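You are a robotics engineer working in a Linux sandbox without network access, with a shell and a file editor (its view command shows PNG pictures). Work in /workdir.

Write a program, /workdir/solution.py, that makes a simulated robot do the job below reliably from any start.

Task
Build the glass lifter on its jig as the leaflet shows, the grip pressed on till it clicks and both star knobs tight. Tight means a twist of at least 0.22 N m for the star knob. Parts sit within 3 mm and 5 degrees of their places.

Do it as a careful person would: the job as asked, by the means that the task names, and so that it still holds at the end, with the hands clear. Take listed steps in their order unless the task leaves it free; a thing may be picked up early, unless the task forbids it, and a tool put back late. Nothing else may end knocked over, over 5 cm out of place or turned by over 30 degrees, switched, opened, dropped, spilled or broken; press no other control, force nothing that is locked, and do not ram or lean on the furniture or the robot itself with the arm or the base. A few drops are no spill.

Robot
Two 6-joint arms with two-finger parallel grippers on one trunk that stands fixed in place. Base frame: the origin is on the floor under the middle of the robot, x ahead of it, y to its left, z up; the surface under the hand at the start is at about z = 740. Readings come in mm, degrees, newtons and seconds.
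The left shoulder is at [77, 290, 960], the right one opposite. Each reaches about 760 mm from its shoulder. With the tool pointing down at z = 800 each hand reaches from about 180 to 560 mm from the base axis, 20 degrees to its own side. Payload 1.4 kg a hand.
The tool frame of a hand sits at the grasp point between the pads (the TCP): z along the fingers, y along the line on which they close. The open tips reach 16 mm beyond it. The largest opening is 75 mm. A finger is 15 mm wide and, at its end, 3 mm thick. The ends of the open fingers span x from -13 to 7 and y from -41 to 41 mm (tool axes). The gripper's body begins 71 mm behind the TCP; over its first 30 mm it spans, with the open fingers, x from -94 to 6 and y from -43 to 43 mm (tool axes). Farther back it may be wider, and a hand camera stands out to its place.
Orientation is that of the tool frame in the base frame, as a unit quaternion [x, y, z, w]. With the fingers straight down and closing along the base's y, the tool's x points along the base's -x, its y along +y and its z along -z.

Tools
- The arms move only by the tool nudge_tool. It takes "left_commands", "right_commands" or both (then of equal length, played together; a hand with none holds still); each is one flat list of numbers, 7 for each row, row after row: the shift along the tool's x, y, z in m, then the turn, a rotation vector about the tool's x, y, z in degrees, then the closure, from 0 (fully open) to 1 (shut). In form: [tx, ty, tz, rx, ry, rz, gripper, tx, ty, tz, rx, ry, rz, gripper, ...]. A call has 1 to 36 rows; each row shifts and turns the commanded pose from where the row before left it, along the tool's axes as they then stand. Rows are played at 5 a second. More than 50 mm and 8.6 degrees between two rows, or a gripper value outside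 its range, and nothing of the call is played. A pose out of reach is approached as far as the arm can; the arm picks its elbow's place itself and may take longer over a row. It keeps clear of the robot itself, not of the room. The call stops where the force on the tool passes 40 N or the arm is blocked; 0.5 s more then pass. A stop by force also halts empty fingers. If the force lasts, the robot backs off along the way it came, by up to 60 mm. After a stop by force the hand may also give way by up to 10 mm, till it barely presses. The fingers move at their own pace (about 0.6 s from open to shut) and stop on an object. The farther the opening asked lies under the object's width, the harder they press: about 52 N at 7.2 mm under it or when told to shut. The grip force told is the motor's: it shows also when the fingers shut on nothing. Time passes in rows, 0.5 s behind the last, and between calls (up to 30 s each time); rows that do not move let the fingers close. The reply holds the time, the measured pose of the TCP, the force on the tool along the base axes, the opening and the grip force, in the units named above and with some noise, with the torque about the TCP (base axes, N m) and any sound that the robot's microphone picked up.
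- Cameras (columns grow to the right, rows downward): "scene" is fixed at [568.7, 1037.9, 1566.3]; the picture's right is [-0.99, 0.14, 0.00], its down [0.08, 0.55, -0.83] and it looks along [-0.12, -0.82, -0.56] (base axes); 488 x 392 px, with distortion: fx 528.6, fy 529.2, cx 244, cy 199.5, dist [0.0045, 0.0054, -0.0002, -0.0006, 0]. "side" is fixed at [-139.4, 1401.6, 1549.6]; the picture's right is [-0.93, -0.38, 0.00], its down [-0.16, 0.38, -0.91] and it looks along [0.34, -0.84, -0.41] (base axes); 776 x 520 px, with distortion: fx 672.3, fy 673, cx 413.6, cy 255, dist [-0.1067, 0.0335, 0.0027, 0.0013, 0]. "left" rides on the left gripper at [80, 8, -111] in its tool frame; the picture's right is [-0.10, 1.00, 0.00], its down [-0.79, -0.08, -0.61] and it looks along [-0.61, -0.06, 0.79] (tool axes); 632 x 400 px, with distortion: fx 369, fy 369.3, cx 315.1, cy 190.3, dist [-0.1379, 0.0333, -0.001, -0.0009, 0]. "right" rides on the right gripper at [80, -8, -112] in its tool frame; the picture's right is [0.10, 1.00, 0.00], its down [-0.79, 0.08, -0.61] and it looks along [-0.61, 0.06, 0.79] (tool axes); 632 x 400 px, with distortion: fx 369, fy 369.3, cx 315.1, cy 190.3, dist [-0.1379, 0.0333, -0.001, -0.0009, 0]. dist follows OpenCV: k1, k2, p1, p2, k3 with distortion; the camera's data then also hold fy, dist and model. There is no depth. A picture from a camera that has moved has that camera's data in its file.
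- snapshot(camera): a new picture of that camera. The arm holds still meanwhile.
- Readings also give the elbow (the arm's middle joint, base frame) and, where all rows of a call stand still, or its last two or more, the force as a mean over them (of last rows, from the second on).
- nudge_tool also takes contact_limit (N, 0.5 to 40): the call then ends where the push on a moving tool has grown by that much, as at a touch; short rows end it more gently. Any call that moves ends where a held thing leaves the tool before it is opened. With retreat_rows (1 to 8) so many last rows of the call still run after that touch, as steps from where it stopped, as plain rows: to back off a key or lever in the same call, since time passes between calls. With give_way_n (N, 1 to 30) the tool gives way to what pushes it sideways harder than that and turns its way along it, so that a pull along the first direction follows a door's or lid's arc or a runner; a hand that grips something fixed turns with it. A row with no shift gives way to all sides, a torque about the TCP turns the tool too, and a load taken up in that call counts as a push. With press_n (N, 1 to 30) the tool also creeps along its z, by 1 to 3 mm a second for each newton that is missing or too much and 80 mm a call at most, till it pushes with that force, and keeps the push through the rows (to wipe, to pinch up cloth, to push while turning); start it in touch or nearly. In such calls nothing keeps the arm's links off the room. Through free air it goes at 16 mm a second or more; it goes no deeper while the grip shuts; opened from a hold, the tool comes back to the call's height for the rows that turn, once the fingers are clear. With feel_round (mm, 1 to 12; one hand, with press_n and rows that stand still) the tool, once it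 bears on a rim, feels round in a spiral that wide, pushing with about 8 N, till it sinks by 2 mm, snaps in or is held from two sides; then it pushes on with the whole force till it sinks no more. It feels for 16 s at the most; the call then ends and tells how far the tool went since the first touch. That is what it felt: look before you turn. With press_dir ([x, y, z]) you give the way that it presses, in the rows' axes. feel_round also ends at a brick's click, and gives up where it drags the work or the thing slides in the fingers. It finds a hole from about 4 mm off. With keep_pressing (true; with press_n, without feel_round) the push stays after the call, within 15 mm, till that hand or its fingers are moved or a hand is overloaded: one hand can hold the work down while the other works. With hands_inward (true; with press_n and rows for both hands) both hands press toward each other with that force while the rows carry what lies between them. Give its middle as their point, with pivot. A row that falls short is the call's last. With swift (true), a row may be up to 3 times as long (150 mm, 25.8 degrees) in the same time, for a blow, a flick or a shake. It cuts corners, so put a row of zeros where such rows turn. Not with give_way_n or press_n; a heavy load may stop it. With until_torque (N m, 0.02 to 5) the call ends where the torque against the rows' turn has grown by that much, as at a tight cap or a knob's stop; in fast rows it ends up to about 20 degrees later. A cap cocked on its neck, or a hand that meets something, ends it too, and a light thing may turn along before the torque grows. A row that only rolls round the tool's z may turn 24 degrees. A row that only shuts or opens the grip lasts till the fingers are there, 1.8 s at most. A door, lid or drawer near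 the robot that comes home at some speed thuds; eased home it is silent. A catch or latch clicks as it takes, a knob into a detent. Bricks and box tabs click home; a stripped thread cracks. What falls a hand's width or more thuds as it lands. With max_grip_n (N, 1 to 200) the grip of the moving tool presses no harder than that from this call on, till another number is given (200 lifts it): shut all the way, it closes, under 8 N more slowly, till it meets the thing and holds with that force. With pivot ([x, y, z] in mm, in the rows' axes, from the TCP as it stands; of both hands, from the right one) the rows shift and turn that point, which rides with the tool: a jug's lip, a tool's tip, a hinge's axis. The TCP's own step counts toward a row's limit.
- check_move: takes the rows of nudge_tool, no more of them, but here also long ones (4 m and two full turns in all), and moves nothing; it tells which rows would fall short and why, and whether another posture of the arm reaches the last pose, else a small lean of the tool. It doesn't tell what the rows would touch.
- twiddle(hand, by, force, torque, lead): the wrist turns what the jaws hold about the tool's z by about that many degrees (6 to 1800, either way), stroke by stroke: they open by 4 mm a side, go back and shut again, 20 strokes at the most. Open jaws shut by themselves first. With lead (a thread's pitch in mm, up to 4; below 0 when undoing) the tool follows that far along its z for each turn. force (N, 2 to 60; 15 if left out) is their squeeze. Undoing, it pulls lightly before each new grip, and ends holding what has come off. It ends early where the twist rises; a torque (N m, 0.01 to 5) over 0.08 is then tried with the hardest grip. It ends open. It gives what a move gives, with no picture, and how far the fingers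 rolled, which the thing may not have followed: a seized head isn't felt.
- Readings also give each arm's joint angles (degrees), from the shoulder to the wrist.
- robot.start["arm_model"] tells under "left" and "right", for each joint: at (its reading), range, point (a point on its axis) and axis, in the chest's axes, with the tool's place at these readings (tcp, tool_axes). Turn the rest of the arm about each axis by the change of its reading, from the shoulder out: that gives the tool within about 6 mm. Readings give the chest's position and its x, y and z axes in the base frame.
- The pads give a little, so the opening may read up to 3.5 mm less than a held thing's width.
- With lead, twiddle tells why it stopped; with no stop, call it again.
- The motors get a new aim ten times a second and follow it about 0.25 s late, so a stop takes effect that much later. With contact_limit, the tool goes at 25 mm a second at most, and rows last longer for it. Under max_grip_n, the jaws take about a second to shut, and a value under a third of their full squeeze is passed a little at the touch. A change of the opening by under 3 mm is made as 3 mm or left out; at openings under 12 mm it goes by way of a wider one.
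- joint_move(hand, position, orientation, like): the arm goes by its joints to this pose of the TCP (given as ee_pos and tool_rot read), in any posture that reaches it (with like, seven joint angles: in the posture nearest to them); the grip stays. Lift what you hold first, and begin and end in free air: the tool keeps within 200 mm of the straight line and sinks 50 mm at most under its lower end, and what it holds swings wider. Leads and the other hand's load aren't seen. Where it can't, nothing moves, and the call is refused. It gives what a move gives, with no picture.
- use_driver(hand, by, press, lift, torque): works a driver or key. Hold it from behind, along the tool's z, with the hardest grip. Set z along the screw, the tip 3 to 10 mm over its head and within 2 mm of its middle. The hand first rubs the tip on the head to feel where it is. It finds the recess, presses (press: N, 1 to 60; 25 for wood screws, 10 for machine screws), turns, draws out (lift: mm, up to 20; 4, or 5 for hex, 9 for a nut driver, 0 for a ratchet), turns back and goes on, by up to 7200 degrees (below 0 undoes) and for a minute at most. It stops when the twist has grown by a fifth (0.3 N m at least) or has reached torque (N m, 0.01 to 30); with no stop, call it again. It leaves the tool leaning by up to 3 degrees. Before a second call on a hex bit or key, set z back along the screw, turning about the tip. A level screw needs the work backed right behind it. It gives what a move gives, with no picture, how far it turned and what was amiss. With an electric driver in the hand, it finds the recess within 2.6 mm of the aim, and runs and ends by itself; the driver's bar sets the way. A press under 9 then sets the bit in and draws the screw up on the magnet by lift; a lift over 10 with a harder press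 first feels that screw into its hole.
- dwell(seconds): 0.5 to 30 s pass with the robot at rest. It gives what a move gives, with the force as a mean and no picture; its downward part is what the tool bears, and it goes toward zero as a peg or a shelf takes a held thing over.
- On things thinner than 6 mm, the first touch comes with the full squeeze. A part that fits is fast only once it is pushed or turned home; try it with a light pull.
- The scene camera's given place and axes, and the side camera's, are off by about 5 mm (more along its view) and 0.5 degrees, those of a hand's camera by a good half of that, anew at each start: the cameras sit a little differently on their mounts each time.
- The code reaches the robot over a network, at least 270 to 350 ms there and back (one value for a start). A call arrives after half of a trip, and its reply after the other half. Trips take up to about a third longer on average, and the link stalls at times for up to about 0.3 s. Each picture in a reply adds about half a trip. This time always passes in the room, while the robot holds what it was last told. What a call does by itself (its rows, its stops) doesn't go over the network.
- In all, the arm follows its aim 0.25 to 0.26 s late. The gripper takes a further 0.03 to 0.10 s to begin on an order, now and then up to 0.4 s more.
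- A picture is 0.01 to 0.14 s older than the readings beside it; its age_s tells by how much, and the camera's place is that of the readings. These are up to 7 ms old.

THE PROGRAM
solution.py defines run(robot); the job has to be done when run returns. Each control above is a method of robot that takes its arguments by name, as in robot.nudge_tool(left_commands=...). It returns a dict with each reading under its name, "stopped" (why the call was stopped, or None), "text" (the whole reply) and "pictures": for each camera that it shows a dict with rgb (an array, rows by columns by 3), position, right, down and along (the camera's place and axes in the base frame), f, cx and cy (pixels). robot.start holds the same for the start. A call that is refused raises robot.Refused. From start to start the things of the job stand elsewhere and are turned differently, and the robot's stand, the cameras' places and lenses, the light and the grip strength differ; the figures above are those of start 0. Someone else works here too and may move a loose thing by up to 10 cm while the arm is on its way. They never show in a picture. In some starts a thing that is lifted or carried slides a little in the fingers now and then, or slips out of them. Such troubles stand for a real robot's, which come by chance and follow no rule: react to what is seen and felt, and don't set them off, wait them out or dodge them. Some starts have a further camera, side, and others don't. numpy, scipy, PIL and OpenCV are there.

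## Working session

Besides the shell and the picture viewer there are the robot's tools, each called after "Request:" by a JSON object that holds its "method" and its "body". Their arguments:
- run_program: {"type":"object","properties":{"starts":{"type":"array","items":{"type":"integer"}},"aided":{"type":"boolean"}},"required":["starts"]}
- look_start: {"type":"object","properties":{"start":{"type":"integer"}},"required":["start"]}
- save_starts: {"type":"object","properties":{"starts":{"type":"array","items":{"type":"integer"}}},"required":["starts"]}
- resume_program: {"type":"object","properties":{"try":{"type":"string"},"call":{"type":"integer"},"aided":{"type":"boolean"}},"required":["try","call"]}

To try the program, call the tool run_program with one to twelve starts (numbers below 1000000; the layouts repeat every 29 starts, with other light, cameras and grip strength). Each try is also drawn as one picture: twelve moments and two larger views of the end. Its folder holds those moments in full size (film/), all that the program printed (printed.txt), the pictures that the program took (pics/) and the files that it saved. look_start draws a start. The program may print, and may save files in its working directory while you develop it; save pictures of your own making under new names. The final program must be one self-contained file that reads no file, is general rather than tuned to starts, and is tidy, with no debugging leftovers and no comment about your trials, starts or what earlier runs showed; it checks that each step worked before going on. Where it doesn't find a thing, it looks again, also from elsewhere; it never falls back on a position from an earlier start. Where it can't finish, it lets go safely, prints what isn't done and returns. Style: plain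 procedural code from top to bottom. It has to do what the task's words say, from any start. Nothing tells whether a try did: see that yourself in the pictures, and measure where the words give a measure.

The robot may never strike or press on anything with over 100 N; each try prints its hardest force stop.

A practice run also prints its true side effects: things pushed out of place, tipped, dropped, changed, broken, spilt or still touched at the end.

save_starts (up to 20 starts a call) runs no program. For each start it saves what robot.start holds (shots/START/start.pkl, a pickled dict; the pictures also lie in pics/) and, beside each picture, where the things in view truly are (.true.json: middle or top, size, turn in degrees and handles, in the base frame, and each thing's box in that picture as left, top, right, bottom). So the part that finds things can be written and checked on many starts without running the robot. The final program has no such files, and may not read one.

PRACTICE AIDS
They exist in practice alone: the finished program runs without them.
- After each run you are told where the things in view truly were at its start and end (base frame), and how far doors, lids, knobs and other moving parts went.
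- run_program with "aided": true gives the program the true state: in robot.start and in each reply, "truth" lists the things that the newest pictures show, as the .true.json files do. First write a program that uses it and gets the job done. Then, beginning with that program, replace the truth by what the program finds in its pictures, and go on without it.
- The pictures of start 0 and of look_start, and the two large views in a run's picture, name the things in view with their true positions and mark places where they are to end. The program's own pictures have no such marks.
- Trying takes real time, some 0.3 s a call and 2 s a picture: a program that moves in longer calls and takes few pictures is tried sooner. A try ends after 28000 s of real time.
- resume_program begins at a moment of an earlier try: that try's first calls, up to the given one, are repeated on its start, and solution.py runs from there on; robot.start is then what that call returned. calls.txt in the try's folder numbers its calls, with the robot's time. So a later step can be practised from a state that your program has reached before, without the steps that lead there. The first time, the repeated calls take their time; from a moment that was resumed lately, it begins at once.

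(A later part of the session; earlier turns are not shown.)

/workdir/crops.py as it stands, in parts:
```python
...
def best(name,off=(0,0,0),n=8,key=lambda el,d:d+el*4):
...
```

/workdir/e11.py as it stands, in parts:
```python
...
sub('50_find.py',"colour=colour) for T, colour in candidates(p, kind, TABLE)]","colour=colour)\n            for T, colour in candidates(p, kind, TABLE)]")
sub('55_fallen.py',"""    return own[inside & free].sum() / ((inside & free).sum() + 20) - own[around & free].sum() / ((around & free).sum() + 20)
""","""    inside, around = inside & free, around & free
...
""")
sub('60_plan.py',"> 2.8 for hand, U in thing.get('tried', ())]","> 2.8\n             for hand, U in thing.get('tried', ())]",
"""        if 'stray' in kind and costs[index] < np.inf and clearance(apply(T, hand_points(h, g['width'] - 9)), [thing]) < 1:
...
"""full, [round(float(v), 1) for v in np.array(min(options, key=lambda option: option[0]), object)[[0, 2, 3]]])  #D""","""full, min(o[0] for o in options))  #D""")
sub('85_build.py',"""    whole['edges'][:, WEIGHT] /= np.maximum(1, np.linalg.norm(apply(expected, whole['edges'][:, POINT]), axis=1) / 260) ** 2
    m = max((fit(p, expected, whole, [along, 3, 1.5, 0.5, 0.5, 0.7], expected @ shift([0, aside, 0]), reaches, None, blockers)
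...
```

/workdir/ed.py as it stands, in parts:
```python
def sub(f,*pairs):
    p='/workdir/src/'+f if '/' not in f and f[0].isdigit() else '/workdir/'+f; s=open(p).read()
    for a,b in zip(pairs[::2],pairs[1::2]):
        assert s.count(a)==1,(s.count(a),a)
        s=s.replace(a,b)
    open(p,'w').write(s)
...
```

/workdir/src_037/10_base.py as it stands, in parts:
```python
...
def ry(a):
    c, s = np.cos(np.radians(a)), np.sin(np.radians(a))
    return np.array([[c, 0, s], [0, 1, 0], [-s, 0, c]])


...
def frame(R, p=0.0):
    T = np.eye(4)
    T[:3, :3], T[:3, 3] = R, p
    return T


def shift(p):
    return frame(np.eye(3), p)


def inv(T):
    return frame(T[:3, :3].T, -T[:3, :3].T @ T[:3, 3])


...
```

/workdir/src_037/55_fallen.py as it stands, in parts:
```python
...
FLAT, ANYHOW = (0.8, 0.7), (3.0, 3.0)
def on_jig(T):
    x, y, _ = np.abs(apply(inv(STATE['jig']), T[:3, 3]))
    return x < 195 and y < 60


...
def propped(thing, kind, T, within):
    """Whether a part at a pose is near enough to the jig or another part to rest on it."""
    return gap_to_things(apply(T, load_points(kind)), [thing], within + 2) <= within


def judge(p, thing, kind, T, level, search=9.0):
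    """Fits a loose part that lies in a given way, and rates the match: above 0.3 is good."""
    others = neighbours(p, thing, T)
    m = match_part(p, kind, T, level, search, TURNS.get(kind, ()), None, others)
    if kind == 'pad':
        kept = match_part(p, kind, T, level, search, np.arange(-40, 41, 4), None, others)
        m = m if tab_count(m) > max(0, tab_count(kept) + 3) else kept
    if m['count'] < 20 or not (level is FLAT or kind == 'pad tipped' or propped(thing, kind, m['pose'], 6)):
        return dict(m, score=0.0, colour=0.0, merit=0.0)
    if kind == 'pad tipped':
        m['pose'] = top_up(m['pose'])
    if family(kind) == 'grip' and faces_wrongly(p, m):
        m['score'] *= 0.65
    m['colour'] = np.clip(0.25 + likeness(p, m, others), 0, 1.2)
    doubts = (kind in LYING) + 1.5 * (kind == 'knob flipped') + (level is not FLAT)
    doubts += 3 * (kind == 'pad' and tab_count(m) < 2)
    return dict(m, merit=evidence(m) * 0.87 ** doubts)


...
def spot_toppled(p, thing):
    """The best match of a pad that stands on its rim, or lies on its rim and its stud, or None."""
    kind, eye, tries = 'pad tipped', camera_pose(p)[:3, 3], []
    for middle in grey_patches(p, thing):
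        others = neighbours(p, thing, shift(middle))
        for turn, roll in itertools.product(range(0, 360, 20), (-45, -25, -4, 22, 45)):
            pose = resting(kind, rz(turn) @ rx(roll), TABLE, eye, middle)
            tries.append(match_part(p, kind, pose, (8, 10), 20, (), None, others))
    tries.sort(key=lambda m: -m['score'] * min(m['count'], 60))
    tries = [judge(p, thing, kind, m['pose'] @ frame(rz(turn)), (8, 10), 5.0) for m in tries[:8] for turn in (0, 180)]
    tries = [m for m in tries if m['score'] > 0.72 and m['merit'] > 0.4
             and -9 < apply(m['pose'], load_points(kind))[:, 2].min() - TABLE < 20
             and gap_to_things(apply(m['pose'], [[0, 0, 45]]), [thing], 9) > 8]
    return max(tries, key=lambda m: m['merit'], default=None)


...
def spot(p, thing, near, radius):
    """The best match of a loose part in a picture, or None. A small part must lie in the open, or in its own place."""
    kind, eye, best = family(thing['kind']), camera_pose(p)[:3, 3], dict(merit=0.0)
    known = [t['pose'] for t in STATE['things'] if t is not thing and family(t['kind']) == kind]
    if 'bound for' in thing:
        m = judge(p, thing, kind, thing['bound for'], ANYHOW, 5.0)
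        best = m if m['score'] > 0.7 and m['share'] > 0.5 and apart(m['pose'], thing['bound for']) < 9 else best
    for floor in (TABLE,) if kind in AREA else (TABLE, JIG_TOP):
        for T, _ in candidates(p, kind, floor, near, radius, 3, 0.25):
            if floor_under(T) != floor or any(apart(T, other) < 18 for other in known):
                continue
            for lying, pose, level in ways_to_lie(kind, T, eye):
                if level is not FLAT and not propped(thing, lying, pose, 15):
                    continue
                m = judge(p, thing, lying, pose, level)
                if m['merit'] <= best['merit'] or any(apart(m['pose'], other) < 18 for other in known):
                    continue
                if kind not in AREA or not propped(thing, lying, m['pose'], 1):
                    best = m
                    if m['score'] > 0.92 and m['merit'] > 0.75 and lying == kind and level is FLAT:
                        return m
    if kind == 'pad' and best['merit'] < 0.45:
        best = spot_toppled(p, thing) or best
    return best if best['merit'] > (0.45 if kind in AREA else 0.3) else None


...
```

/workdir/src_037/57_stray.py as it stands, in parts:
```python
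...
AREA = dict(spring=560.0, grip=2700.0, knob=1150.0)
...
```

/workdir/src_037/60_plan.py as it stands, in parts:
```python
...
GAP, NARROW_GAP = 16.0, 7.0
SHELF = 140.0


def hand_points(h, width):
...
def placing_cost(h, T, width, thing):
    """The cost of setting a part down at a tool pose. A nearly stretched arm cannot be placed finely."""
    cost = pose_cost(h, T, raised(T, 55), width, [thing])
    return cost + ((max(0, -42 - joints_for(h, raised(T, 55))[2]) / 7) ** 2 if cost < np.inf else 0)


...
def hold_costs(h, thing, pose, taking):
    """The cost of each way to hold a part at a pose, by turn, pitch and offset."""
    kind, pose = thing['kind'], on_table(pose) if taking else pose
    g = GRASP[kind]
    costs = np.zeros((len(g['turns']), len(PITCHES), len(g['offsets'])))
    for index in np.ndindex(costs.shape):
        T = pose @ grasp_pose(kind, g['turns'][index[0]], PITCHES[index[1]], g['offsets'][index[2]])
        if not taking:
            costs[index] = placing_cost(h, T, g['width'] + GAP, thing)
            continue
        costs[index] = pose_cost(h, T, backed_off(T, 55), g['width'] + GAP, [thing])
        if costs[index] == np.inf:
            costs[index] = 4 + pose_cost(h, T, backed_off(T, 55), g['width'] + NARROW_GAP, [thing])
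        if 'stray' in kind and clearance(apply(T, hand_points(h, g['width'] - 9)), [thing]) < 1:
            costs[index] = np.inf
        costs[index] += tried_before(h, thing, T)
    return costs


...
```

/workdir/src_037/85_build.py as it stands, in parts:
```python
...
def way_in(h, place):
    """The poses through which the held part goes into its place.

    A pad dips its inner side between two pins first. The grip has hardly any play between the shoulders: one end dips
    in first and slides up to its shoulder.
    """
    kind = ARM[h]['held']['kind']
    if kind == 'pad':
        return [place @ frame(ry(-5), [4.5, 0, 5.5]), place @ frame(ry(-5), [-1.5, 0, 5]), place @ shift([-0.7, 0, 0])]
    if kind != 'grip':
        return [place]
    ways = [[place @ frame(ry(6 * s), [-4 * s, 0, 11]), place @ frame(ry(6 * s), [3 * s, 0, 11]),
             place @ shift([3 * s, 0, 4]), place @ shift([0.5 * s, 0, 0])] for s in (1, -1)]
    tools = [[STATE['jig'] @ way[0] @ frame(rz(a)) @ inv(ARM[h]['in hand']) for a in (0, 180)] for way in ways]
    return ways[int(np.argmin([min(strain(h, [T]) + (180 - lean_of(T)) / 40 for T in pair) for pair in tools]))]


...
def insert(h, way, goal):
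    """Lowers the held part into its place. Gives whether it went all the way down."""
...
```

```bash
cd /workdir && cat src/50_find.py src/57_stray.py; cat m_r.py; cat dev.py
```

```text
# ------------------------------------------------------------------ finding the parts

CELL = 2.0
CORNER = np.array([130.0, -780.0])
GRID = CORNER + CELL * np.stack(np.meshgrid(np.arange(390), np.arange(690), indexing='ij'), -1)
HUES = dict(table=(0, 0), grey=(0.37, 0.16), wood=(0.92, 0.54), yellow=(1.44, 1.05), red=(1.68, 0.33))
# colour, height of the face that shows it, width of the clear margin around the part, turns to try
LOOKS = dict(jig=('warm', 0, 20, range(0, 180, 6)), body=('warm', 15, 14, range(0, 180, 6)),
             pad=('grey', 5, 12, [0]), spring=('grey', 7, 10, [0]), grip=('dark', 8, 10, range(0, 180, 10)),
             knob=('red', 14, 10, [0]))
TURNS = {'pad': np.arange(0, 360, 4), 'knob': np.arange(-24, 25, 4), 'knob flipped': np.arange(-24, 25, 4)}
COUNT = dict(pad=2, spring=2, body=1, grip=1, knob=2)


def colours(p):
    """How much each pixel looks like each material, from 0 to 1."""
    if 'colours' not in p:
        light = np.log((cv2.GaussianBlur(p['image'], (0, 0), 0.9) + 6) / TABLE_COLOUR).astype(np.float32)
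        u, v = light[..., 0] - light[..., 2], light[..., 1] - light[..., 2]
        nearest = np.argmin([(u - a) ** 2 + 2 * (v - b) ** 2 for a, b in HUES.values()], 0)
        maps = {name: (nearest == k).astype(np.float32) for k, name in enumerate(HUES)}
        maps['grey'] = np.clip((u - 0.08) / 0.16, 0, 1) * (nearest < 2)
        maps['dark'] = maps['grey'] * np.clip(1 - 3 * light.mean(2), 0, 1)
        maps['warm'] = maps['wood'] + maps['yellow']
        maps['white'] = ((nearest == 1) & (light.mean(2) > 0)).astype(np.float32)
        p['colours'] = maps
    return p['colours']


def from_above(p, places, height, images, mask=None, farthest=620.0):
    """Lays images onto level places at a height. Gives them, and which places the picture shows."""
    X = apply(inv(camera_pose(p)), np.dstack([places, np.full(places.shape[:2], height)]))
    u = project(p, X)
    seen = in_view(X, u, p['mask'] if mask is None else mask) & (np.linalg.norm(X, axis=2) < farthest)
    return [sample(image, u) for image in images], seen.astype(np.float32)


def footprint(kind, T, size, corner):
    """The cells that a part covers."""
    cells = np.zeros(size, np.uint8)
    for corners in SHAPE[kind]['corners']:
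        hull = cv2.convexHull(((apply(T, corners)[:, 1::-1] - corner[::-1]) / CELL * 16).round().astype(np.int32))
        cv2.fillConvexPoly(cells, hull, 1, shift=4)
    return cells


def grown(cells, mm):
    n = 2 * int(round(mm / CELL)) + 1
    return cv2.dilate(cells, cv2.getStructuringElement(cv2.MORPH_ELLIPSE, (n, n)))


def ground_and(p, colour):
    """How much each pixel looks like a colour, and like the ground; once the jig is known, its wood is ground."""
    maps = colours(p)
    if 'room' not in STATE:
        return maps[colour], maps['table']
    wood = maps['wood'] * cover(p, inv(camera_pose(p)) @ STATE['jig'], SHAPE['jig']['corners'], 2)
    return maps[colour] - wood * (colour == 'warm'), maps['table'] + wood


def candidates(p, kind, floor, near=None, radius=0.0, most=4, least=0.4):
    """Places where the colours suggest a part, best first."""
    colour, height, margin, turns = LOOKS[kind]
    half = int((max(np.linalg.norm(c[:, :2], axis=1).max() for c in SHAPE[kind]['corners']) + margin + 6) / CELL)
    stride = 3 if half > 60 else 1
    half -= half % stride
    places = GRID[::stride, ::stride]
    if near is not None:
        span = np.arange(-(radius + half * CELL), radius + half * CELL, stride * CELL)
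        places = near[:2] + np.dstack(np.meshgrid(span, span, indexing='ij'))
    (own, table), seen = from_above(p, places, floor + height, ground_and(p, colour))
    matches = []
    for turn in turns:
        inside = footprint(kind, frame(rz(turn)), (2 * half + 1,) * 2, -half * CELL * np.ones(2))
        around = grown(inside, margin + 4) - grown(inside, 4)
        terms = (2 * own - 1, inside[::stride, ::stride]), (0.5 * table - 1.5 * own, around[::stride, ::stride])
        matches.append(sum(cv2.filter2D(a * seen, -1, k / np.float32(k.sum()), borderType=0) for a, k in terms))
    best, match, found = np.argmax(matches, 0), np.max(matches, 0), []
    if near is not None:
        match[np.linalg.norm(places - near[:2], axis=2) > radius] = 0
    while len(found) < most and match.max() > least:
        cell = np.unravel_index(match.argmax(), match.shape)
        found.append((frame(rz(turns[best[cell]]), [*places[cell], floor]), match[cell]))
        match[np.linalg.norm(places - places[cell], axis=2) < CELL * half] = 0
    return found


def match_part(p, kind, T, level=(1.5, 0.7), search=8.0, turns=(), mask=None, blockers=()):
    """Fits a part that rests near a pose. level: how well its height and lean are known. Adds the world pose."""
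    camera, shape = camera_pose(p), SHAPE[kind]
    expected = inv(camera) @ T
    sigma = [2 * search, 2 * search, level[0], level[1], level[1], 0.01 if kind == 'spring' else 15]
    radius = np.clip(search * p['f'] / max(expected[2, 3], 80), 4, 60)
    swings = (-5, -2.5, 0, 2.5, 5) if family(kind) in ('body', 'grip') and search > 5 else (0,)
    start = max((slide(p, expected @ frame(rz(a)), shape, radius, max(1.0, radius / 12), mask, blockers)
                 for a in swings), key=lambda tried: tried[1])[0]
    ray = start[:3, 3]
    start[:3, 3] = ray * (expected[:3, 2] @ expected[:3, 3]) / (expected[:3, 2] @ ray)
    m = fit(p, expected, shape, sigma, start, (9, 5, 3) if kind in ('jig', 'body') else (5, 3), mask, blockers)
    if len(turns):
        start = spin(p, m['T'], shape, turns, mask, blockers)
        m = fit(p, start, shape, sigma, None, (3,), mask, blockers)
    m = fit(p, frame(expected[:3, :3] @ rz(yaw_of(inv(expected) @ m['T'])), expected[:3, 3]), shape, sigma, m['T'],
            (2.5,), mask, blockers)
    return dict(m, kind=kind, pose=camera @ m['T'])


def find(p, kind):
    """The upright parts of a kind that a picture shows on the table."""
    return [dict(match_part(p, kind, T, turns=TURNS.get(kind, ())), colour=colour)
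            for T, colour in candidates(p, kind, TABLE)]


def find_jig(pictures):
    """Finds the jig in the pictures and calibrates the arms on it. Gives whether both hands have seen it well."""
    STATE['sightings'], firsts = [], []
    for p in pictures:
        tries = [match_part(p, 'jig', T, (20, 4), 20) for rise in (0, 20, -20)
                 for T, _ in candidates(p, 'jig', JIG_TOP + rise, most=1)]
        m = max(tries, key=lambda tried: tried['score'], default=None)
        if m and m['share'] > 0.45 and m['score'] + m['share'] > 1.35 and record_sighting(p, m):
            firsts.append(m)
        m and log('jig', p['hand'], m['pose'][:3, 3], m['score'], m['count'], m['share'])  #D
    if not firsts:
        return False
    pose = max(firsts, key=lambda m: m['count'])['pose']
    STATE['jig'] = frame(rz(yaw_of(pose) % 180), [*pose[:2, 3], JIG_TOP])
    for level, search in (((8, 2), 20), ((3, 1), 6)):
        calibrate()
        STATE['sightings'] = []
        for p in pictures:
            record_sighting(p, match_part(p, 'jig', STATE['jig'], level, search))
    calibrate()
    return all(sum(sighting[0] == h for sighting in STATE['sightings']) > 1 for h in HANDS)


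def tab_count(m):
    """Of a pad's match: how many edges of its tab are found, less those that are missed."""
    return (2 * m['good'][np.hypot(*m['edges'][:, :2].T) > 47] - 1).sum() if m['count'] else 0


def evidence(m):
    """How surely a match is the part: above 0.3 is good."""
    return max(0.0, m['score'] - 0.45) / 0.45 * m['colour'] * min(1.0, m['share'] + 0.1)


def take_stock(pictures, kind):
    """The loose parts of a kind that the pictures agree on, surest first."""
    groups = []
    for m in sorted((m for p in pictures for m in find(p, kind)), key=evidence, reverse=True):
        group = next((g for g in groups if apart(g[0]['pose'], m['pose']) < 18), None)
        if group is not None:
            group.append(m)
        elif evidence(m) > 0.3:
            groups.append([m])
    groups.sort(key=lambda g: -sum(map(evidence, g)))
    log('stock', kind, [(g[0]['pose'][:2, 3].round(), round(sum(map(evidence, g)), 1)) for g in groups])  #D
    return [dict(kind=kind, pose=agreed_pose(g)) for g in groups]


def agreed_pose(matches):
    """The level pose that most of the matches share."""
    period = SYMMETRY[matches[0]['kind']] or 360
    weights = np.array([evidence(m) * (m['count'] / m['T'][2, 3]) for m in matches])
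    yaws = np.array([yaw_of(m['pose']) for m in matches])
    agree = np.abs(wrap(yaws[:, None] - yaws, period)) < 6
    place = weights @ np.array([m['pose'][:3, 3] for m in matches]) / weights.sum()
    if matches[0]['kind'] == 'pad':
        weights *= np.clip([tab_count(m) for m in matches], 0.3, 8)
    return frame(rz(yaws[(agree @ weights + 0.01 * weights).argmax()]), place)


def map_room(pictures):
    """Maps the bare table, and how high whatever else stands on it may be. The leaflet leans back from its foot."""
    bare, shown, white = (np.zeros(GRID.shape[:2], np.float32) for _ in range(3))
    for p in pictures:
        (table, paper), seen = from_above(p, GRID, TABLE, [colours(p)['table'], colours(p)['white']], farthest=750)
        bare, shown, white = bare + seen * table, shown + seen, white + seen * paper
    bare = cv2.morphologyEx((bare > 0.5).astype(np.uint8), cv2.MORPH_OPEN, np.ones((3, 3), np.uint8))
    for thing in [*STATE['things'], dict(kind='jig', pose=STATE['jig'])]:
        bare |= grown(footprint(thing['kind'], thing['pose'], bare.shape, CORNER), 22)
    blocked = ((1 - bare) * (shown > 0) * (GRID[..., 0] > STATE['jig'][0, 3] + 40)).astype(np.uint8)
    blocked = cv2.morphologyEx(blocked, cv2.MORPH_OPEN, np.ones((25, 25), np.uint8))
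    paper = cv2.morphologyEx(blocked * (white > 0.4 * shown), cv2.MORPH_CLOSE, np.ones((41, 41), np.uint8))
    depth = np.cumsum(blocked, 0) * CELL
    leans = (paper * (depth < 40)).sum(0) > 10
    STATE['bare'] = bare
    heights = blocked * np.where(leans, np.minimum(10 + 1.45 * depth, 275), 275)
    STATE['room'] = TABLE - LEVEL_DOUBT + grown(heights.astype(np.float32), 10)



# ------------------------------------------------------------------ finding a small part that has fallen among others

AREA = dict(spring=560.0, grip=2700.0, knob=1150.0)
GRAIN = 2.5


def stray_colour(p, thing):
    """Where a picture shows a part's colour, and where it cannot tell. A spring shows by its bright wire."""
    kind, camera = family(thing['kind']), inv(camera_pose(p))

    def covered(kinds, grow, pieces=slice(None)):
        others = [t for t in STATE['things'] if t is not thing and family(t['kind']) in kinds]
        masks = [cover(p, camera @ t['pose'], SHAPE[t['kind']]['corners'][pieces], grow) for t in others]
        return np.any([0 * p['mask'], *masks], 0)

    def disc(n):
        return cv2.getStructuringElement(cv2.MORPH_ELLIPSE, (n, n))

    own = cv2.morphologyEx(colours(p)[LOOKS[kind][0]], cv2.MORPH_OPEN, disc(4))
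    if kind == 'knob':
        unsure = covered(['knob'], 5)
    elif kind == 'grip':
        unsure = covered(['pad'], 4, slice(2)) & ~covered(['body'], 0)
    else:
        light = np.log(p['image'].mean(2) + 20)
        wire = (cv2.morphologyEx(light, cv2.MORPH_TOPHAT, disc(7)) > 0.13) & (warmth(p['image']) < 0.25)
        unsure = covered(['spring', 'grip'], 6) | covered(['pad'], 4, slice(2, None))
        own = np.where(covered(['pad'], 3), wire, own * cv2.dilate(wire.astype(np.uint8), disc(11)))
    own = ((own > 0.5) & ~unsure & (p['mask'] == 0)).astype(np.uint8)
    own = cv2.morphologyEx(own, cv2.MORPH_CLOSE, disc(21 if kind == 'spring' else 5))
    for ring in cv2.findContours(own, cv2.RETR_EXTERNAL, cv2.CHAIN_APPROX_SIMPLE)[0] if kind == 'spring' else ():
        if max(cv2.boundingRect(ring)[2:]) < 90:
            cv2.fillConvexPoly(own, cv2.convexHull(ring), 1)
    return cv2.morphologyEx(own, cv2.MORPH_OPEN, disc(9)), unsure | (p['mask'] > 0)


def blobs(p, thing):
    """Places above the table at which a picture shows a patch of a small part's colour and of about its size."""
    places = GRID.reshape(-1, 2)
    count, labels = cv2.connectedComponents(stray_colour(p, thing)[0])
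    X = apply(inv(camera_pose(p)), np.c_[places, np.full(len(places), JIG_TOP + 5)])
    u = project(p, X)
    ok = in_view(X, u, p['mask']) & (np.linalg.norm(X, axis=1) < 560)
    places, label = places[ok], labels[tuple(u[ok, ::-1].round().astype(int).T)]
    in_the_open, found = (STATE['bare'] * (STATE['room'] <= TABLE)).ravel()[ok], []
    for k in range(1, count):
        size = (label == k).sum() * CELL ** 2 / AREA[family(thing['kind'])]
        if 0.3 < size < 3.5 and in_the_open[label == k].mean() > 0.7:
            found.append((abs(np.log(size / 1.2)), np.r_[places[label == k].mean(0), JIG_TOP + 5]))
    return [place for _, place in sorted(found, key=lambda blob: blob[0])]


def surroundings(thing, near):
    """The jig and the other parts around a place, as one shape in the world frame."""
    others = [t for t in STATE['things'] if t is not thing and apart(t['pose'], shift(near)) < 330]
    return join(moved(STATE['jig'], SHAPE['jig']), *(moved(t['pose'], SHAPE[t['kind']]) for t in others))


def carve(pictures, thing, near):
    """The points around a place that pictures from several sides all show as the part; None if they make no part."""
    span, heights = np.arange(-100, 100, GRAIN), np.arange(TABLE + 1, TABLE + 90, GRAIN)
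    X = np.stack(np.meshgrid(near[0] + span, near[1] + span, heights, indexing='ij'), -1)
    size, X, votes = X.shape[:3], X.reshape(-1, 3), []
    for p in pictures:
        own, unsure = stray_colour(p, thing)
        Y = apply(inv(camera_pose(p)), X)
        u = project(p, Y)
        shows = sample(cv2.dilate(own, np.ones((3, 3), np.uint8)), u.reshape(size[0], -1, 2)).ravel()
        votes.append(in_view(Y, u, unsure) * (2.0 * shows - 1))
    kept = np.flatnonzero((np.array(votes) > 0).sum(0) > 1)
    others = surroundings(thing, near)
    votes = np.array([v[kept] * ~crossings(others, X[kept], camera_pose(p)[:3, 3])[0] for v, p in zip(votes, pictures)])
    solid = np.zeros(len(X), bool)
    solid[kept] = ((votes > 0).sum(0) >= max(2, 0.55 * len(pictures))) & (votes >= 0).all(0)
    labels = ndimage.label(solid.reshape(size))[0].ravel()
    if not labels.any():
        return None
    points = X[labels == np.bincount(labels)[1:].argmax() + 1]
    return points if 7 < len(points) * GRAIN ** 3 / AREA[family(thing['kind'])] < 100 else None


def coil_axis(pictures, middle):
    """The axis of a spring: in every picture the turns of its wire run across it."""
    x, y = np.meshgrid(*[np.arange(-15, 15.1, 0.5)] * 2)
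    across = np.zeros((3, 3))
    for p in pictures:
        ray = unit(middle - camera_pose(p)[:3, 3])
        a = unit(np.cross(ray, [1, 0, 0]))
        b = np.cross(ray, a)
        X = apply(inv(camera_pose(p)), middle + x[..., None] * a + y[..., None] * b)
        light = np.log(sample(p['image'], project(p, X)).mean(2) + 20)
        rise_b, rise_a = np.gradient(light - cv2.GaussianBlur(light, (0, 0), 3))
        along = (rise_b[..., None] * a - rise_a[..., None] * b)[np.hypot(x, y) < 11]
        w, v = np.linalg.eigh(along.T @ along)
        across += ((w[2] - w[1]) / (w[2] + w[1] + 1e-9)) ** 2 * np.outer(v[:, 2], v[:, 2])
    return np.linalg.eigh(across)[1][:, 0]


def note_bulk(thing, points, pictures):
    """Makes a kind of its own for a part of which only the bulk is known, to be pinched as low as there is room."""
    own = family(thing['kind'])
    kind, middle, R = own + ' stray', np.median(points, 0), np.eye(3)
    radius = np.linalg.norm(load_points(own) - [0, 0, TOP[own] / 2], axis=1).max() + 2
    for _ in range(5):
        middle = points[np.linalg.norm(points - middle, axis=1) < radius].mean(0)
    X = points[np.linalg.norm(points - middle, axis=1) < radius] - middle
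    if own == 'grip':
        x, y, z = np.linalg.svd(X, full_matrices=False)[2][0]
        R = rz(np.degrees(np.arctan2(y, x))) @ ry(-np.degrees(np.arcsin(z)))
    low, high = np.percentile(X @ R, [2, 98], axis=0)
    largest, rolls = ((50, 17, 13), (0, 15, -15, 28, -28)) if own == 'grip' else (radius, (0,))
    middle, half = middle + R @ (low + high) / 2, np.minimum((high - low) / 2 + 1, largest)
    boxes = [(R @ rx(roll), half, own != 'grip', np.eye(4)) for roll in rolls]
    x, y, z = coil_axis(pictures, middle) if own == 'spring' else UP
    if abs(z) < 0.6:
        R = rz(np.degrees(np.arctan2(y, x)) - 90) @ rx(np.degrees(np.arcsin(z)))
        boxes.insert(0, (R, np.array([12.5, 7, 12.5]), False, frame(rx(90), [0, 7, 12.5])))
    for (R, half, is_round, upright), under in [*itertools.product(boxes, (9, 6, 3, 0)), (boxes[0], 0)]:
        ring = circle(half[:2].max(), 0, n=12) if is_round else oblong(-half[0], half[0], half[1], 0)
        SHAPE[kind], LYING[kind] = loft([ring, ring + 2 * half * UP], ANY), upright
        SYMMETRY[kind], TOP[kind] = 360.0, 2 * half[2]
        GRASP[kind] = dict(GRASP[own], pinch=half[2] + max(0, 5 - under), tips=half[2] - under,
                           width=2 * ring[:, 1].max(), turns=ROUND if is_round else (0, 180), squeeze=20)
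        pose = frame(R, middle) @ shift(-half * UP)
        thing.update({'kind': kind, 'pose': pose, 'by jig': inv(STATE['jig']) @ pose})
        if best_move(thing, None, True)[0] < 8:
            break
    log('bulk', kind, middle, half, len(points) * GRAIN ** 3 / AREA[own], R[:, 1], under, best_move(thing, None, True)[:2])  #D
CASES={144.6:('034_start26','slip42','pad',(495,-220)),1128.6:('034_start25','tight0','knob',None)}
def run(robot):
    name,cp,kind,at=CASES[min(CASES,key=lambda t:abs(t-robot.start['time']))]
    robot=Logged(robot); restore(robot,f'/workdir/runs/{name}/cp_{cp}.pkl')
    try:
        note(robot.start)
        for h in HANDS:
            ARM[h].update(held=None,weight=0.0,press=0.0,parked=False,asked=ARM[h]['width']); anchor(h)
        if kind=='knob':
            ARM['right']['parked']=True
            k=loose('knob')[0]; k['pose']=k['bound for']=STATE['jig']@place_of('knob',1)
            k=mount('knob'); say('mounted',k['mounted'][:3,3]); screw_down(k)
        else:
            thing=[t for t in loose(kind) if 'bound for' in t][0]
            search(thing,[np.array([*at,750.])]); say('found',thing['kind'],thing['pose'][:3,3])
            set_right(thing); say('righted',thing['kind'],thing['pose'][:3,3],lean_of(thing['pose']))
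            say('mounted',mount(kind)['mounted'][:3,3]); say('mounted',mount(kind)['mounted'][:3,3])
        clear_hands(); say('time',STATE['reply']['time'])
    except Exception: say(traceback.format_exc()[-700:])
    robot.save()
import pickle,time,traceback,copy
np.set_printoptions(precision=2,suppress=True,linewidth=200)
LOGF=[]
def log(*a):
    s='%3d %6.1f '%(len(getattr(STATE.get('robot'),'calls',[])),STATE['reply']['time'] if 'reply' in STATE else 0)+' '.join(str(round(float(x),2)) if isinstance(x,(float,np.floating)) else str(x) for x in a)
    if not LOGF: LOGF.append(open('log.txt','w'))
    LOGF[0].write(s+'\n'); LOGF[0].flush()
def say(*a):
    log('##',*a); print(*[round(float(x),2) if isinstance(x,(float,np.floating)) else x for x in a])
class Logged:
    def __init__(s,robot): s._r=robot; s.start=robot.start; s.Refused=robot.Refused; s.calls=[]; s.t0=time.time()
    def __getattr__(s,n):
        f=getattr(s._r,n)
        def call(**k):
            r=f(**k); s.calls.append((n,k,{a:b for a,b in dict(r).items() if a!='pictures'},{h:ARM[h].get('aim') for h in ARM}))
            extra=[l for l in r['text'].split('\n') if not l.startswith(('left','right','time','chest','picture','taken'))]
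            if extra and n!='snapshot': log('   reply',n,extra)
            return r
        return call
    def save(s): pickle.dump(s.calls,open('calls.pkl','wb')); pickle.dump(KEPT,open('kept.pkl','wb'))
def draw(p,fits,scale=1.5):
    im=cv2.resize(np.clip(p['image'],0,255).astype(np.uint8)[...,::-1],None,fx=scale,fy=scale,interpolation=cv2.INTER_CUBIC)
    for m in fits:
        if m and m.get('count'):
            for a,g in zip(project(p,apply(m['T'],m['edges'][:,:3])),m['good']): cv2.circle(im,tuple(np.round(((a+.5)*scale-.5)*16).astype(int).tolist()),12,(0,255,0) if g else (255,0,255),-1,cv2.LINE_AA,4)
    return im
def show(name,p,*fits):
    cv2.imwrite('v%03d_%s.jpg'%(len(getattr(STATE.get('robot'),'calls',[])),name),cv2.rotate(draw(p,fits),cv2.ROTATE_180),[1,92])
def slim(p): return dict(p,image=np.clip(p['image']*.8,0,255).round().astype(np.uint8))
def fat(p): return dict(p,image=p['image'].astype(np.float32)/.8)
def checkpoint(name):
    S={k:v for k,v in STATE.items() if k not in('robot','reply')}
    A={h:dict(ARM[h],lens={k:(v if k!='image' else None) for k,v in ARM[h]['lens'].items() if k!='colours'}) for h in ARM}
    pickle.dump((S,A),open('cp_%s.pkl'%name,'wb')); log('checkpoint',name)
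def restore(robot,path):
    S,A=pickle.load(open(path,'rb')); STATE.clear(); STATE.update(S,robot=robot); ARM.update(A); STATE['reply']=dict(time=0)
def torques(h):
    r=STATE['reply']; P,A,T=chain(h,ARM[h]['q'])
    return np.cross(A,T[:3,3]-P)@np.array(r[h+'_force'])/1000+A@np.array(r[h+'_ft_torque'])
KEPT=[]
_show=show
def show(name,p,*fits):
    _show(name,p,*fits)
    KEPT.append(dict(name=name,call=len(getattr(STATE.get('robot'),'calls',[])),p=slim({k:v for k,v in p.items() if k!='colours'}),T=[m and m['T'] for m in fits],arm=copy.deepcopy({k:v for k,v in ARM[p['hand']].items() if k!='lens'}),things=copy.deepcopy(STATE.get('things')),jig=STATE.get('jig')))
```

```bash
cd /workdir && cat lg.sh; ./lg.sh 037_start200 135 185 "" 170 | grep -v "follow miss\|pulse" | head -70; ls runs/037_start200 | head -30
```

```text
#!/bin/bash
# lg.sh run from to pattern
awk -v a=$2 -v b=$3 '$1>=a && $1<=b' runs/$1/log.txt | grep -E "${4:-.}" | grep -v "follow miss\|pulse\|checkpoint" | sed 's/np.float64//g; s/  */ /g; s/\[ /[/g' | cut -c1-${5:-130}
136 372.2 left look spring [-4.6 2.28 -0.93 -0. 0.5 -0. ] 0.86 81
139 381.3 left closed 23.8 error [-0.58 0.44 -1.22 0.22 -0.27 -0.57] after [-0.23 0.42 -1.15 0.23 -0.23 -0.57]
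141 384.2 left held spring 23.8 [-3.16 0.5 -1.21 0.26 7.21 -0.25] 0.77 23
141 384.2 left best turn 0.2
141 384.2 left route 3 0.48
143 391.7 left held spring 23.8 [0.78 -0.31 0.26 -0.04 -0.63 0.05] 0.58 18
143 391.7 left jig [-3.43 2.54 -0.36 0.12 0.14 -0.3 ] 0.85 266
143 391.7 left work [0.27 -0.04 0.05 0. -0.02 -0. ] 0.84 129
143 391.7 left bring 0 [-0.21 -5.11 -22.17 -0.5 -0.62 -0.8 ]
145 395.0 reply nudge_tool ['stopped in row 11 (left hand): the held thing left the tool; the commanded pose is now the measured one']
145 398.1 left stopped: stopped in row 11 (left hand): the held thing left the tool; the commanded pose is now the measured one
146 399.2 ## slipped spring 6.6 [495.49 59.83 825.36] [493.7 50.43 801.76]
149 402.8 ## awry [-1.69 -1.37 -0.75 0.3 6.27 -0.27] 0.56
149 402.8 left lay aside spring 46.54 0.0
149 402.8 left route 3 0.0
156 424.5 recheck poor spring 0.0 0 0.0
156 424.5 left route 1 9.0
158 431.4 left route 1 9.0
160 439.3 left jig [-0.89 0. -0. 0. 0. 0. ] 0.0 0
160 439.3 left route 1 9.0
162 447.2 left jig [-0.89 0. -0. 0. 0. 0. ] 0.0 0
162 447.2 left route 1 9.0
164 455.4 left jig [0.4 -0.73 0.79 -0.03 0.26 -0.1 ] 0.51 325
164 455.4 left work [-0. -0. 0. 0. 0. 0.] 0.12 95
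164 455.4 left route 1 9.0
166 461.7 left jig [0.65 1.53 -0.43 0.53 0.15 -0.11] 0.56 114
166 461.7 left work [-0.21 -0.06 0. -0. -0. -0.01] 0.16 14
166 461.7 examined [477.83 323.3 757. ] [[-0.3, 0.0, 1.0], [0.1, -0.7, 0.7], [-0.1, 0.8, 0.7], [-0.6, -0.5, 0.7]] False
166 461.7 left route 1 9.0
168 466.1 left route 1 9.0
170 469.9 left route 1 9.0
171 475.3 right route 1 9.0
173 480.6 right route 1 9.0
174 486.8 left route 1 9.0
176 491.3 spotted spring [599.15 105.3 740.03] 0.29 0.81 0.89
176 491.3 plan spring 1 1.62 left 23.0 False
176 491.3 left route 1 9.0
178 497.3 left look spring [3.17 0.3 -3.71 -0.15 -0.08 0. ] 0.84 79
180 500.9 left look spring [2.48 -0.34 -3.07 -0.36 -0.48 0. ] 0.93 91
calls.pkl
calls.txt
cp_body0.pkl
cp_clicked.pkl
cp_gather.pkl
cp_grip0.pkl
cp_knob0.pkl
cp_pad0.pkl
cp_pad1.pkl
cp_slip146.pkl
cp_spring0.pkl
cp_spring1.pkl
cp_survey.pkl
film
film.png
kept.pkl
log.txt
pics
printed.txt
solution.py
v032_look_pad.jpg
v034_look_pad.jpg
v040_held.jpg
v042_held.jpg
v042_jig.jpg
v045_held.jpg
v045_jig.jpg
v048_held.jpg
v048_jig.jpg
v051_held.jpg
```

```bash
cd /workdir && ./lg.sh 037_start199 20 150 "" 170 | grep -v "follow miss\|pulse\|route" | head -90
```

```text
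 30 86.3 right mount [1.12 -0.92 0.18 -0.29 -0.01 -0.32] [0.99 0.82 1. 0.97 0.97 1. 1. ]
 30 86.3 jig left [193.55 -54.04 724.55] 0.68 80 0.36
 30 86.3 jig right [500.79 -118.12 752.58] 0.97 273 0.77
 30 86.3 jig left [212.69 383.83 745.71] 0.2 47 0.73
 30 86.3 jig left [533.22 585.12 715.23] 0.41 91 0.65
 30 86.3 jig left [508.3 -154.24 782.99] 0.96 182 0.62
 30 86.3 jig left [511.08 -172.79 767.93] 0.67 275 0.98
 30 86.3 jig left [213.35 -100.56 746.88] 0.22 51 0.78
 30 86.3 jig right [187.18 -564.32 736.57] 0.19 62 0.86
 30 86.3 jig right [488.39 -133.05 744.6 ] 1.0 249 0.61
 30 86.3 jig right [502.14 -118.04 752.54] 0.95 237 0.7
 30 86.3 jig right [504.18 -124.69 752.52] 0.99 342 0.86
 30 86.3 jig right [497.07 -119.15 751.78] 0.98 301 0.81
 30 86.3 stock pad [(array([441., 321.]), (7.1)), (array([363., -480.]), (2.2))]
 30 86.3 stock spring [(array([511., 130.]), (11.2)), (array([614., -216.]), np.float32(8.1))]
 30 86.3 stock body [(array([327., -154.]), (3.9))]
 30 86.3 stock grip [(array([642., -397.]), (4.7))]
 30 86.3 stock knob [(array([571., 127.]), np.float32(6.6)), (array([479., -390.]), (4.2))]
 30 86.3 plan pad -1 0.26 right 0.0 False
 32 120.5 right look pad [1.53 -0.13 1.14 0.45 -0.3 0.11] 0.96 163
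 34 124.2 right look pad [1.92 1.41 1.54 0.57 -0.32 0.05] 0.9 160
 36 131.2 right closed 11.4 error [0.09 0.35 -0.95 0.03 -0.03 -0.01] after [0.1 0.29 -0.96 0.05 -0.02 -0. ]
 38 134.1 right held pad 11.4 [-0.34 0.19 -0.89 -0.06 0.39 0.05] 0.94 122
 38 134.1 right best turn 0.01
 40 140.2 right held pad 11.4 [-0.06 -0.02 0.07 0.01 0.11 -0.04] 0.93 121
 40 140.2 right jig [-0.2 -2.18 2.35 0.17 0.01 -0.1 ] 0.99 118
 40 140.2 right bring 0 [1.79 -0.98 -16.53 -0.31 0.06 0.13]
 43 145.8 right held pad 11.4 [-0.01 0.05 0.03 -0.09 0.04 -0.02] 0.92 119
 43 145.8 right jig [0.44 -2.7 2.9 0.19 -0.1 -0.08] 1.0 130
 43 145.8 right bring 1 [1.13 0.93 -0.3 0.15 0.02 0.05]
 50 155.0 right held pad 11.4 [0.02 -0.05 -0.07 0.02 0.05 -0.03] 0.94 122
 50 155.0 right jig [-0.2 -2.9 1.67 0.09 0.02 0.02] 0.99 130
 50 155.0 right bring 2 [0.16 -0.55 0.35 -0.19 0.26 0.23]
 51 158.1 right insert [-2.91 -0.74 0.33 -0.24 0.54 -0.13] [1.7, 0.2, 0.9]
 52 161.0 right insert [-2.71 2.63 -0.64 0.31 0.52 0.02] [0.3, -1.1, 0.3]
 53 165.4 right insert [0.02 0.45 -0.68 0.11 0.01 0.14] [-1.8, -0.3, -0.5]
 54 167.2 right pressed [-0.22 0.49 -0.42 0.1 0.07 0.14] [-0.4, 0.7, 2.0]
 57 172.7 right jig [1.04 -1.78 1.39 0.48 -0.12 -0.01] 0.94 166
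 57 172.7 pad placed [1.2 0.5 1. -0.1 0.1 -1.3] 0.79 145
 57 172.7 plan pad 1 1.25 left 16.0 False
 60 182.7 left look pad [0.68 0.45 0.3 0.08 -0.2 0.29] 0.97 174
 62 186.4 left look pad [-0.46 -0.25 1.2 -0.03 0.02 0.29] 0.95 168
 66 196.2 left closed 11.4 error [0.37 0.06 -0.07 0.1 0.14 -0.17] after [0.37 0.08 -0.07 0.1 0.14 -0.14]
 68 199.0 left held pad 11.4 [-0.04 -0.25 -0.36 -0.19 0.15 -0.15] 0.98 134
 68 199.0 left best turn 5.06
 70 206.3 left held pad 11.0 [3.32 0.01 11.95 -0.15 -2.1 0.11] 0.89 128
 70 206.3 left jig [-3.68 -4.2 0.63 0.22 0.03 -0.03] 0.96 114
 70 206.3 left bring 0 [3.27 -4.99 -9.16 -0.11 2.19 0.39]
 73 214.1 left held pad 11.0 [0.09 -0.06 -0.11 0.18 -0.15 -0.1 ] 0.88 125
 73 214.1 left jig [-6.39 -6.81 -2.24 -0.15 0.41 -0.23] 0.38 51
 73 214.1 left bring 1 [4.78 -4.26 5.73 -1.06 -1.53 -0.13]
 80 223.8 left held pad 11.0 [0.01 0.05 -0.03 0.13 -0.1 -0.07] 0.91 129
 80 223.8 left jig [-1.27 1.05 -1.35 0.03 0.32 0.34] 0.07 9
 80 223.8 left bring 2 [1.61 -1.27 0.72 -0.54 -1.23 0.61]
 87 232.9 left held pad 11.0 [0.03 -0.02 -0.12 0.19 -0.51 -0.08] 0.78 115
 87 232.9 left jig [0.89 -0.11 0.19 -0.01 -0.07 -0. ] 0.05 4
 87 232.9 left bring 3 [-11.35 8.21 -16.4 1.93 2.3 0.23]
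 94 242.1 left held pad 11.0 [0.12 0.09 -0.09 0.01 -0.47 -0.05] 0.87 125
 94 242.1 left jig [1.41 -6.54 -1.53 0.27 0.41 0.2 ] 0.23 29
 94 242.1 left bring 4 [1.47 -1.24 5.63 -0.16 -0.17 0.01]
101 254.3 left insert [0.39 -0.25 -1.71 0.14 0.19 -0.19] [-1.3, 1.4, -2.2]
102 254.3 reply nudge_tool ['stops so far: 1', 'stopped in row 24 (left hand): the arm was blocked; the commanded pose is now the measured one']
102 260.4 left stopped: stopped in row 24 (left hand): the arm was blocked; the commanded pose is now the measured one
103 260.4 reply joint_move ['stops so far: 1']
103 261.4 left insert [21.91 -19.72 28.93 -3.37 -4.2 -0.68] [3.0, -3.0, -1.2]
104 261.4 reply nudge_tool ['stops so far: 1']
104 268.0 left insert [2.5 -2.98 -4.9 -0.6 -0.1 0.29] [-0.5, 0.8, 0.6]
105 268.0 reply nudge_tool ['stops so far: 1']
105 269.9 left pressed [1.45 -2.24 -5.56 -0.48 0.07 0.29] [2.1, -2.0, 5.3]
106 269.9 reply nudge_tool ['stops so far: 2', 'stopped in row 23 (left hand): the arm was blocked; the commanded pose is now the measured one']
106 275.2 left stopped: stopped in row 23 (left hand): the arm was blocked; the commanded pose is now the measured one
107 275.2 reply joint_move ['stops so far: 2']
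107 276.2 left best turn inf
107 276.2 ## carry failed: a pose is out of reach
107 276.2 ## slipped pad 11.0 [483.1 3.24 796.79] [464.69 18.43 781.37]
109 276.2 reply nudge_tool ['stops so far: 2']
110 279.9 ## awry [3.8 -0.04 10.81 2.11 -8.65 -0.74] 0.94
110 279.9 left lay aside pad 7.49 0.0
111 279.9 reply nudge_tool ['stops so far: 2']
112 287.6 reply nudge_tool ['stops so far: 2']
113 290.2 reply nudge_tool ['stops so far: 2']
115 292.1 reply nudge_tool ['stops so far: 2']
116 294.4 reply nudge_tool ['stops so far: 2']
117 298.3 recheck poor pad 0.48 82 0.07
117 298.3 left look pad [-0.42 -1.3 -0.34 -0.14 0.8 -0.06] 0.48 82
117 298.3 plan pad 1 1.25 left 16.0 False
118 298.3 reply nudge_tool ['stops so far: 2']
119 312.8 recheck poor pad 0.52 91 0.14
119 312.8 left look pad [-0.26 0.14 0.09 -0.83 -0.23 1.04] 0.52 91
120 312.8 reply nudge_tool ['stops so far: 2']
```

```bash
cd /workdir && cat > /tmp/e.py <<'EOF'
import sys; sys.path.insert(0,'/workdir')
from ed import *
sub('55_fallen.py',
"""    if m['count'] < 20 or not (level is FLAT or kind == 'pad tipped' or propped(thing, kind, m['pose'], 6)):
""",
"""    plain = level is FLAT or kind == 'pad tipped' or (m['score'] > 0.8 and kind not in AREA)
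    if m['count'] < 20 or not (plain or propped(thing, kind, m['pose'], 6)):
""",
"""    tries = [m for m in tries if m['score'] > 0.72 and m['merit'] > 0.4
""",
"""    tries = [m for m in tries if m['score'] > 0.72 and m['merit'] > 0.4 and abs(m['pose'][2, 1]) < 0.85
""",
"""                if level is not FLAT and not propped(thing, lying, pose, 15):
""",
"""                if level is not FLAT and best['merit'] > 0.45 and not propped(thing, lying, pose, 15):
""")
sub('60_plan.py',
"""SHELF = 140.0
""",
"""SHELF = 140.0
PAD_DIP = frame(ry(-5), [4.5, 0, 5.5])
""",
"""            costs[index] = placing_cost(h, T, g['width'] + GAP, thing)
""",
"""            dipped = [pose @ PAD_DIP @ inv(pose) @ T] if kind == 'pad' and on_jig(pose) else []
            costs[index] = max(placing_cost(h, U, g['width'] + GAP, thing) for U in (T, *dipped))
""")
sub('85_build.py',
"""        return [place @ frame(ry(-5), [4.5, 0, 5.5]), place @ frame(ry(-5), [-1.5, 0, 5]), place @ shift([-0.7, 0, 0])]
""",
"""        return [place @ PAD_DIP, place @ shift([-6, 0, -0.5]) @ PAD_DIP, place @ shift([-0.7, 0, 0])]
""")
EOF
python /tmp/e.py && python build.py m_c.py && cat tl.py && cat mv.py
```

```text
exec(open('replay.py').read())
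import glob,sys,time
def load(k):
    h=k['p']['hand']; ARM[h]=k['arm']; STATE.update(things=k['things'],jig=k['jig'],room=0); return h,fat(k['p'])
def case(run,kind,lo,hi,idx=None,names=('search','look_')):
    K=pickle.load(open(f'runs/{run}/kept.pkl','rb')); out=[]
    for k in K:
        if lo<=k['call']<=hi and k['name'].startswith(names):
            h,p=load(k); c=[t for t in k['things'] if t['kind']==kind and 'mounted' not in t]; th=c[idx or 0]
            t0=time.time(); m=spot(p,th,None,0)
            print(run,k['call'],k['name'],m and (m['kind'],m['pose'][:3,3].round(),round(lean_of(m['pose'])),round(yaw_of(m['pose'])),round(m['score'],2),round(float(m['colour']),2),round(m['merit'],2)),round(time.time()-t0,1))
            if m:
                u=project(p,m['T'][:3,3]); im=draw(p,[m],2); r=int(np.clip(2*369/m['T'][2,3]*(170 if kind=='body' else 65 if kind in('grip','pad') else 35),40,400))
                im=cv2.getRectSubPix(im,(2*r,2*r),tuple(2*u)); im=cv2.rotate(cv2.resize(im,(190,190)),cv2.ROTATE_180)
                cv2.putText(im,f"{k['call']} {m['kind']}",(2,14),0,.45,(0,255,255),1); out.append(im)
    return out
def sheet(ims,cols=8):
    ims=ims+[0*ims[0]]*(-len(ims)%cols); cv2.imwrite('tmp/m.png',np.vstack([np.hstack(ims[i:i+cols]) for i in range(0,len(ims),cols)]))
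def crops(run,lo,hi,at,mm=70,names=('search','look_'),n=8):
    out=[]
    for k in pickle.load(open(f'runs/{run}/kept.pkl','rb')):
        if lo<=k['call']<=hi and k['name'].startswith(names) and len(out)<n:
            h,p=load(k); X=apply(inv(camera_pose(p)),np.array([at],float)); u=project(p,X)
            if in_view(X,u,p['mask'])[0]:
                r=int(mm*369/X[0,2]); im=cv2.getRectSubPix(np.clip(p['image']*1.15,0,255).astype(np.uint8)[...,::-1].copy(),(2*r,2*r),tuple(u[0]))
                im=cv2.rotate(cv2.resize(im,(200,200),interpolation=cv2.INTER_CUBIC),cv2.ROTATE_180); cv2.putText(im,f"{k['call']} {h[0]}",(2,14),0,.45,(0,255,255),1); out.append(im)
    return out+[np.zeros((200,200,3),np.uint8)]*(n-len(out))
for _k in ('spring tipped','spring stray','grip stray','knob stray'): SHAPE.setdefault(_k,SHAPE[_k.split()[0]])
import sys,glob
from mont import mont
run=sys.argv[1]; fs=[f for n in sys.argv[4:] for f in sorted(glob.glob(f'runs/{run}/v{n}*.jpg'))]
mont(fs,int(sys.argv[2]),False,scale=float(sys.argv[3]),gain=1.25)
```

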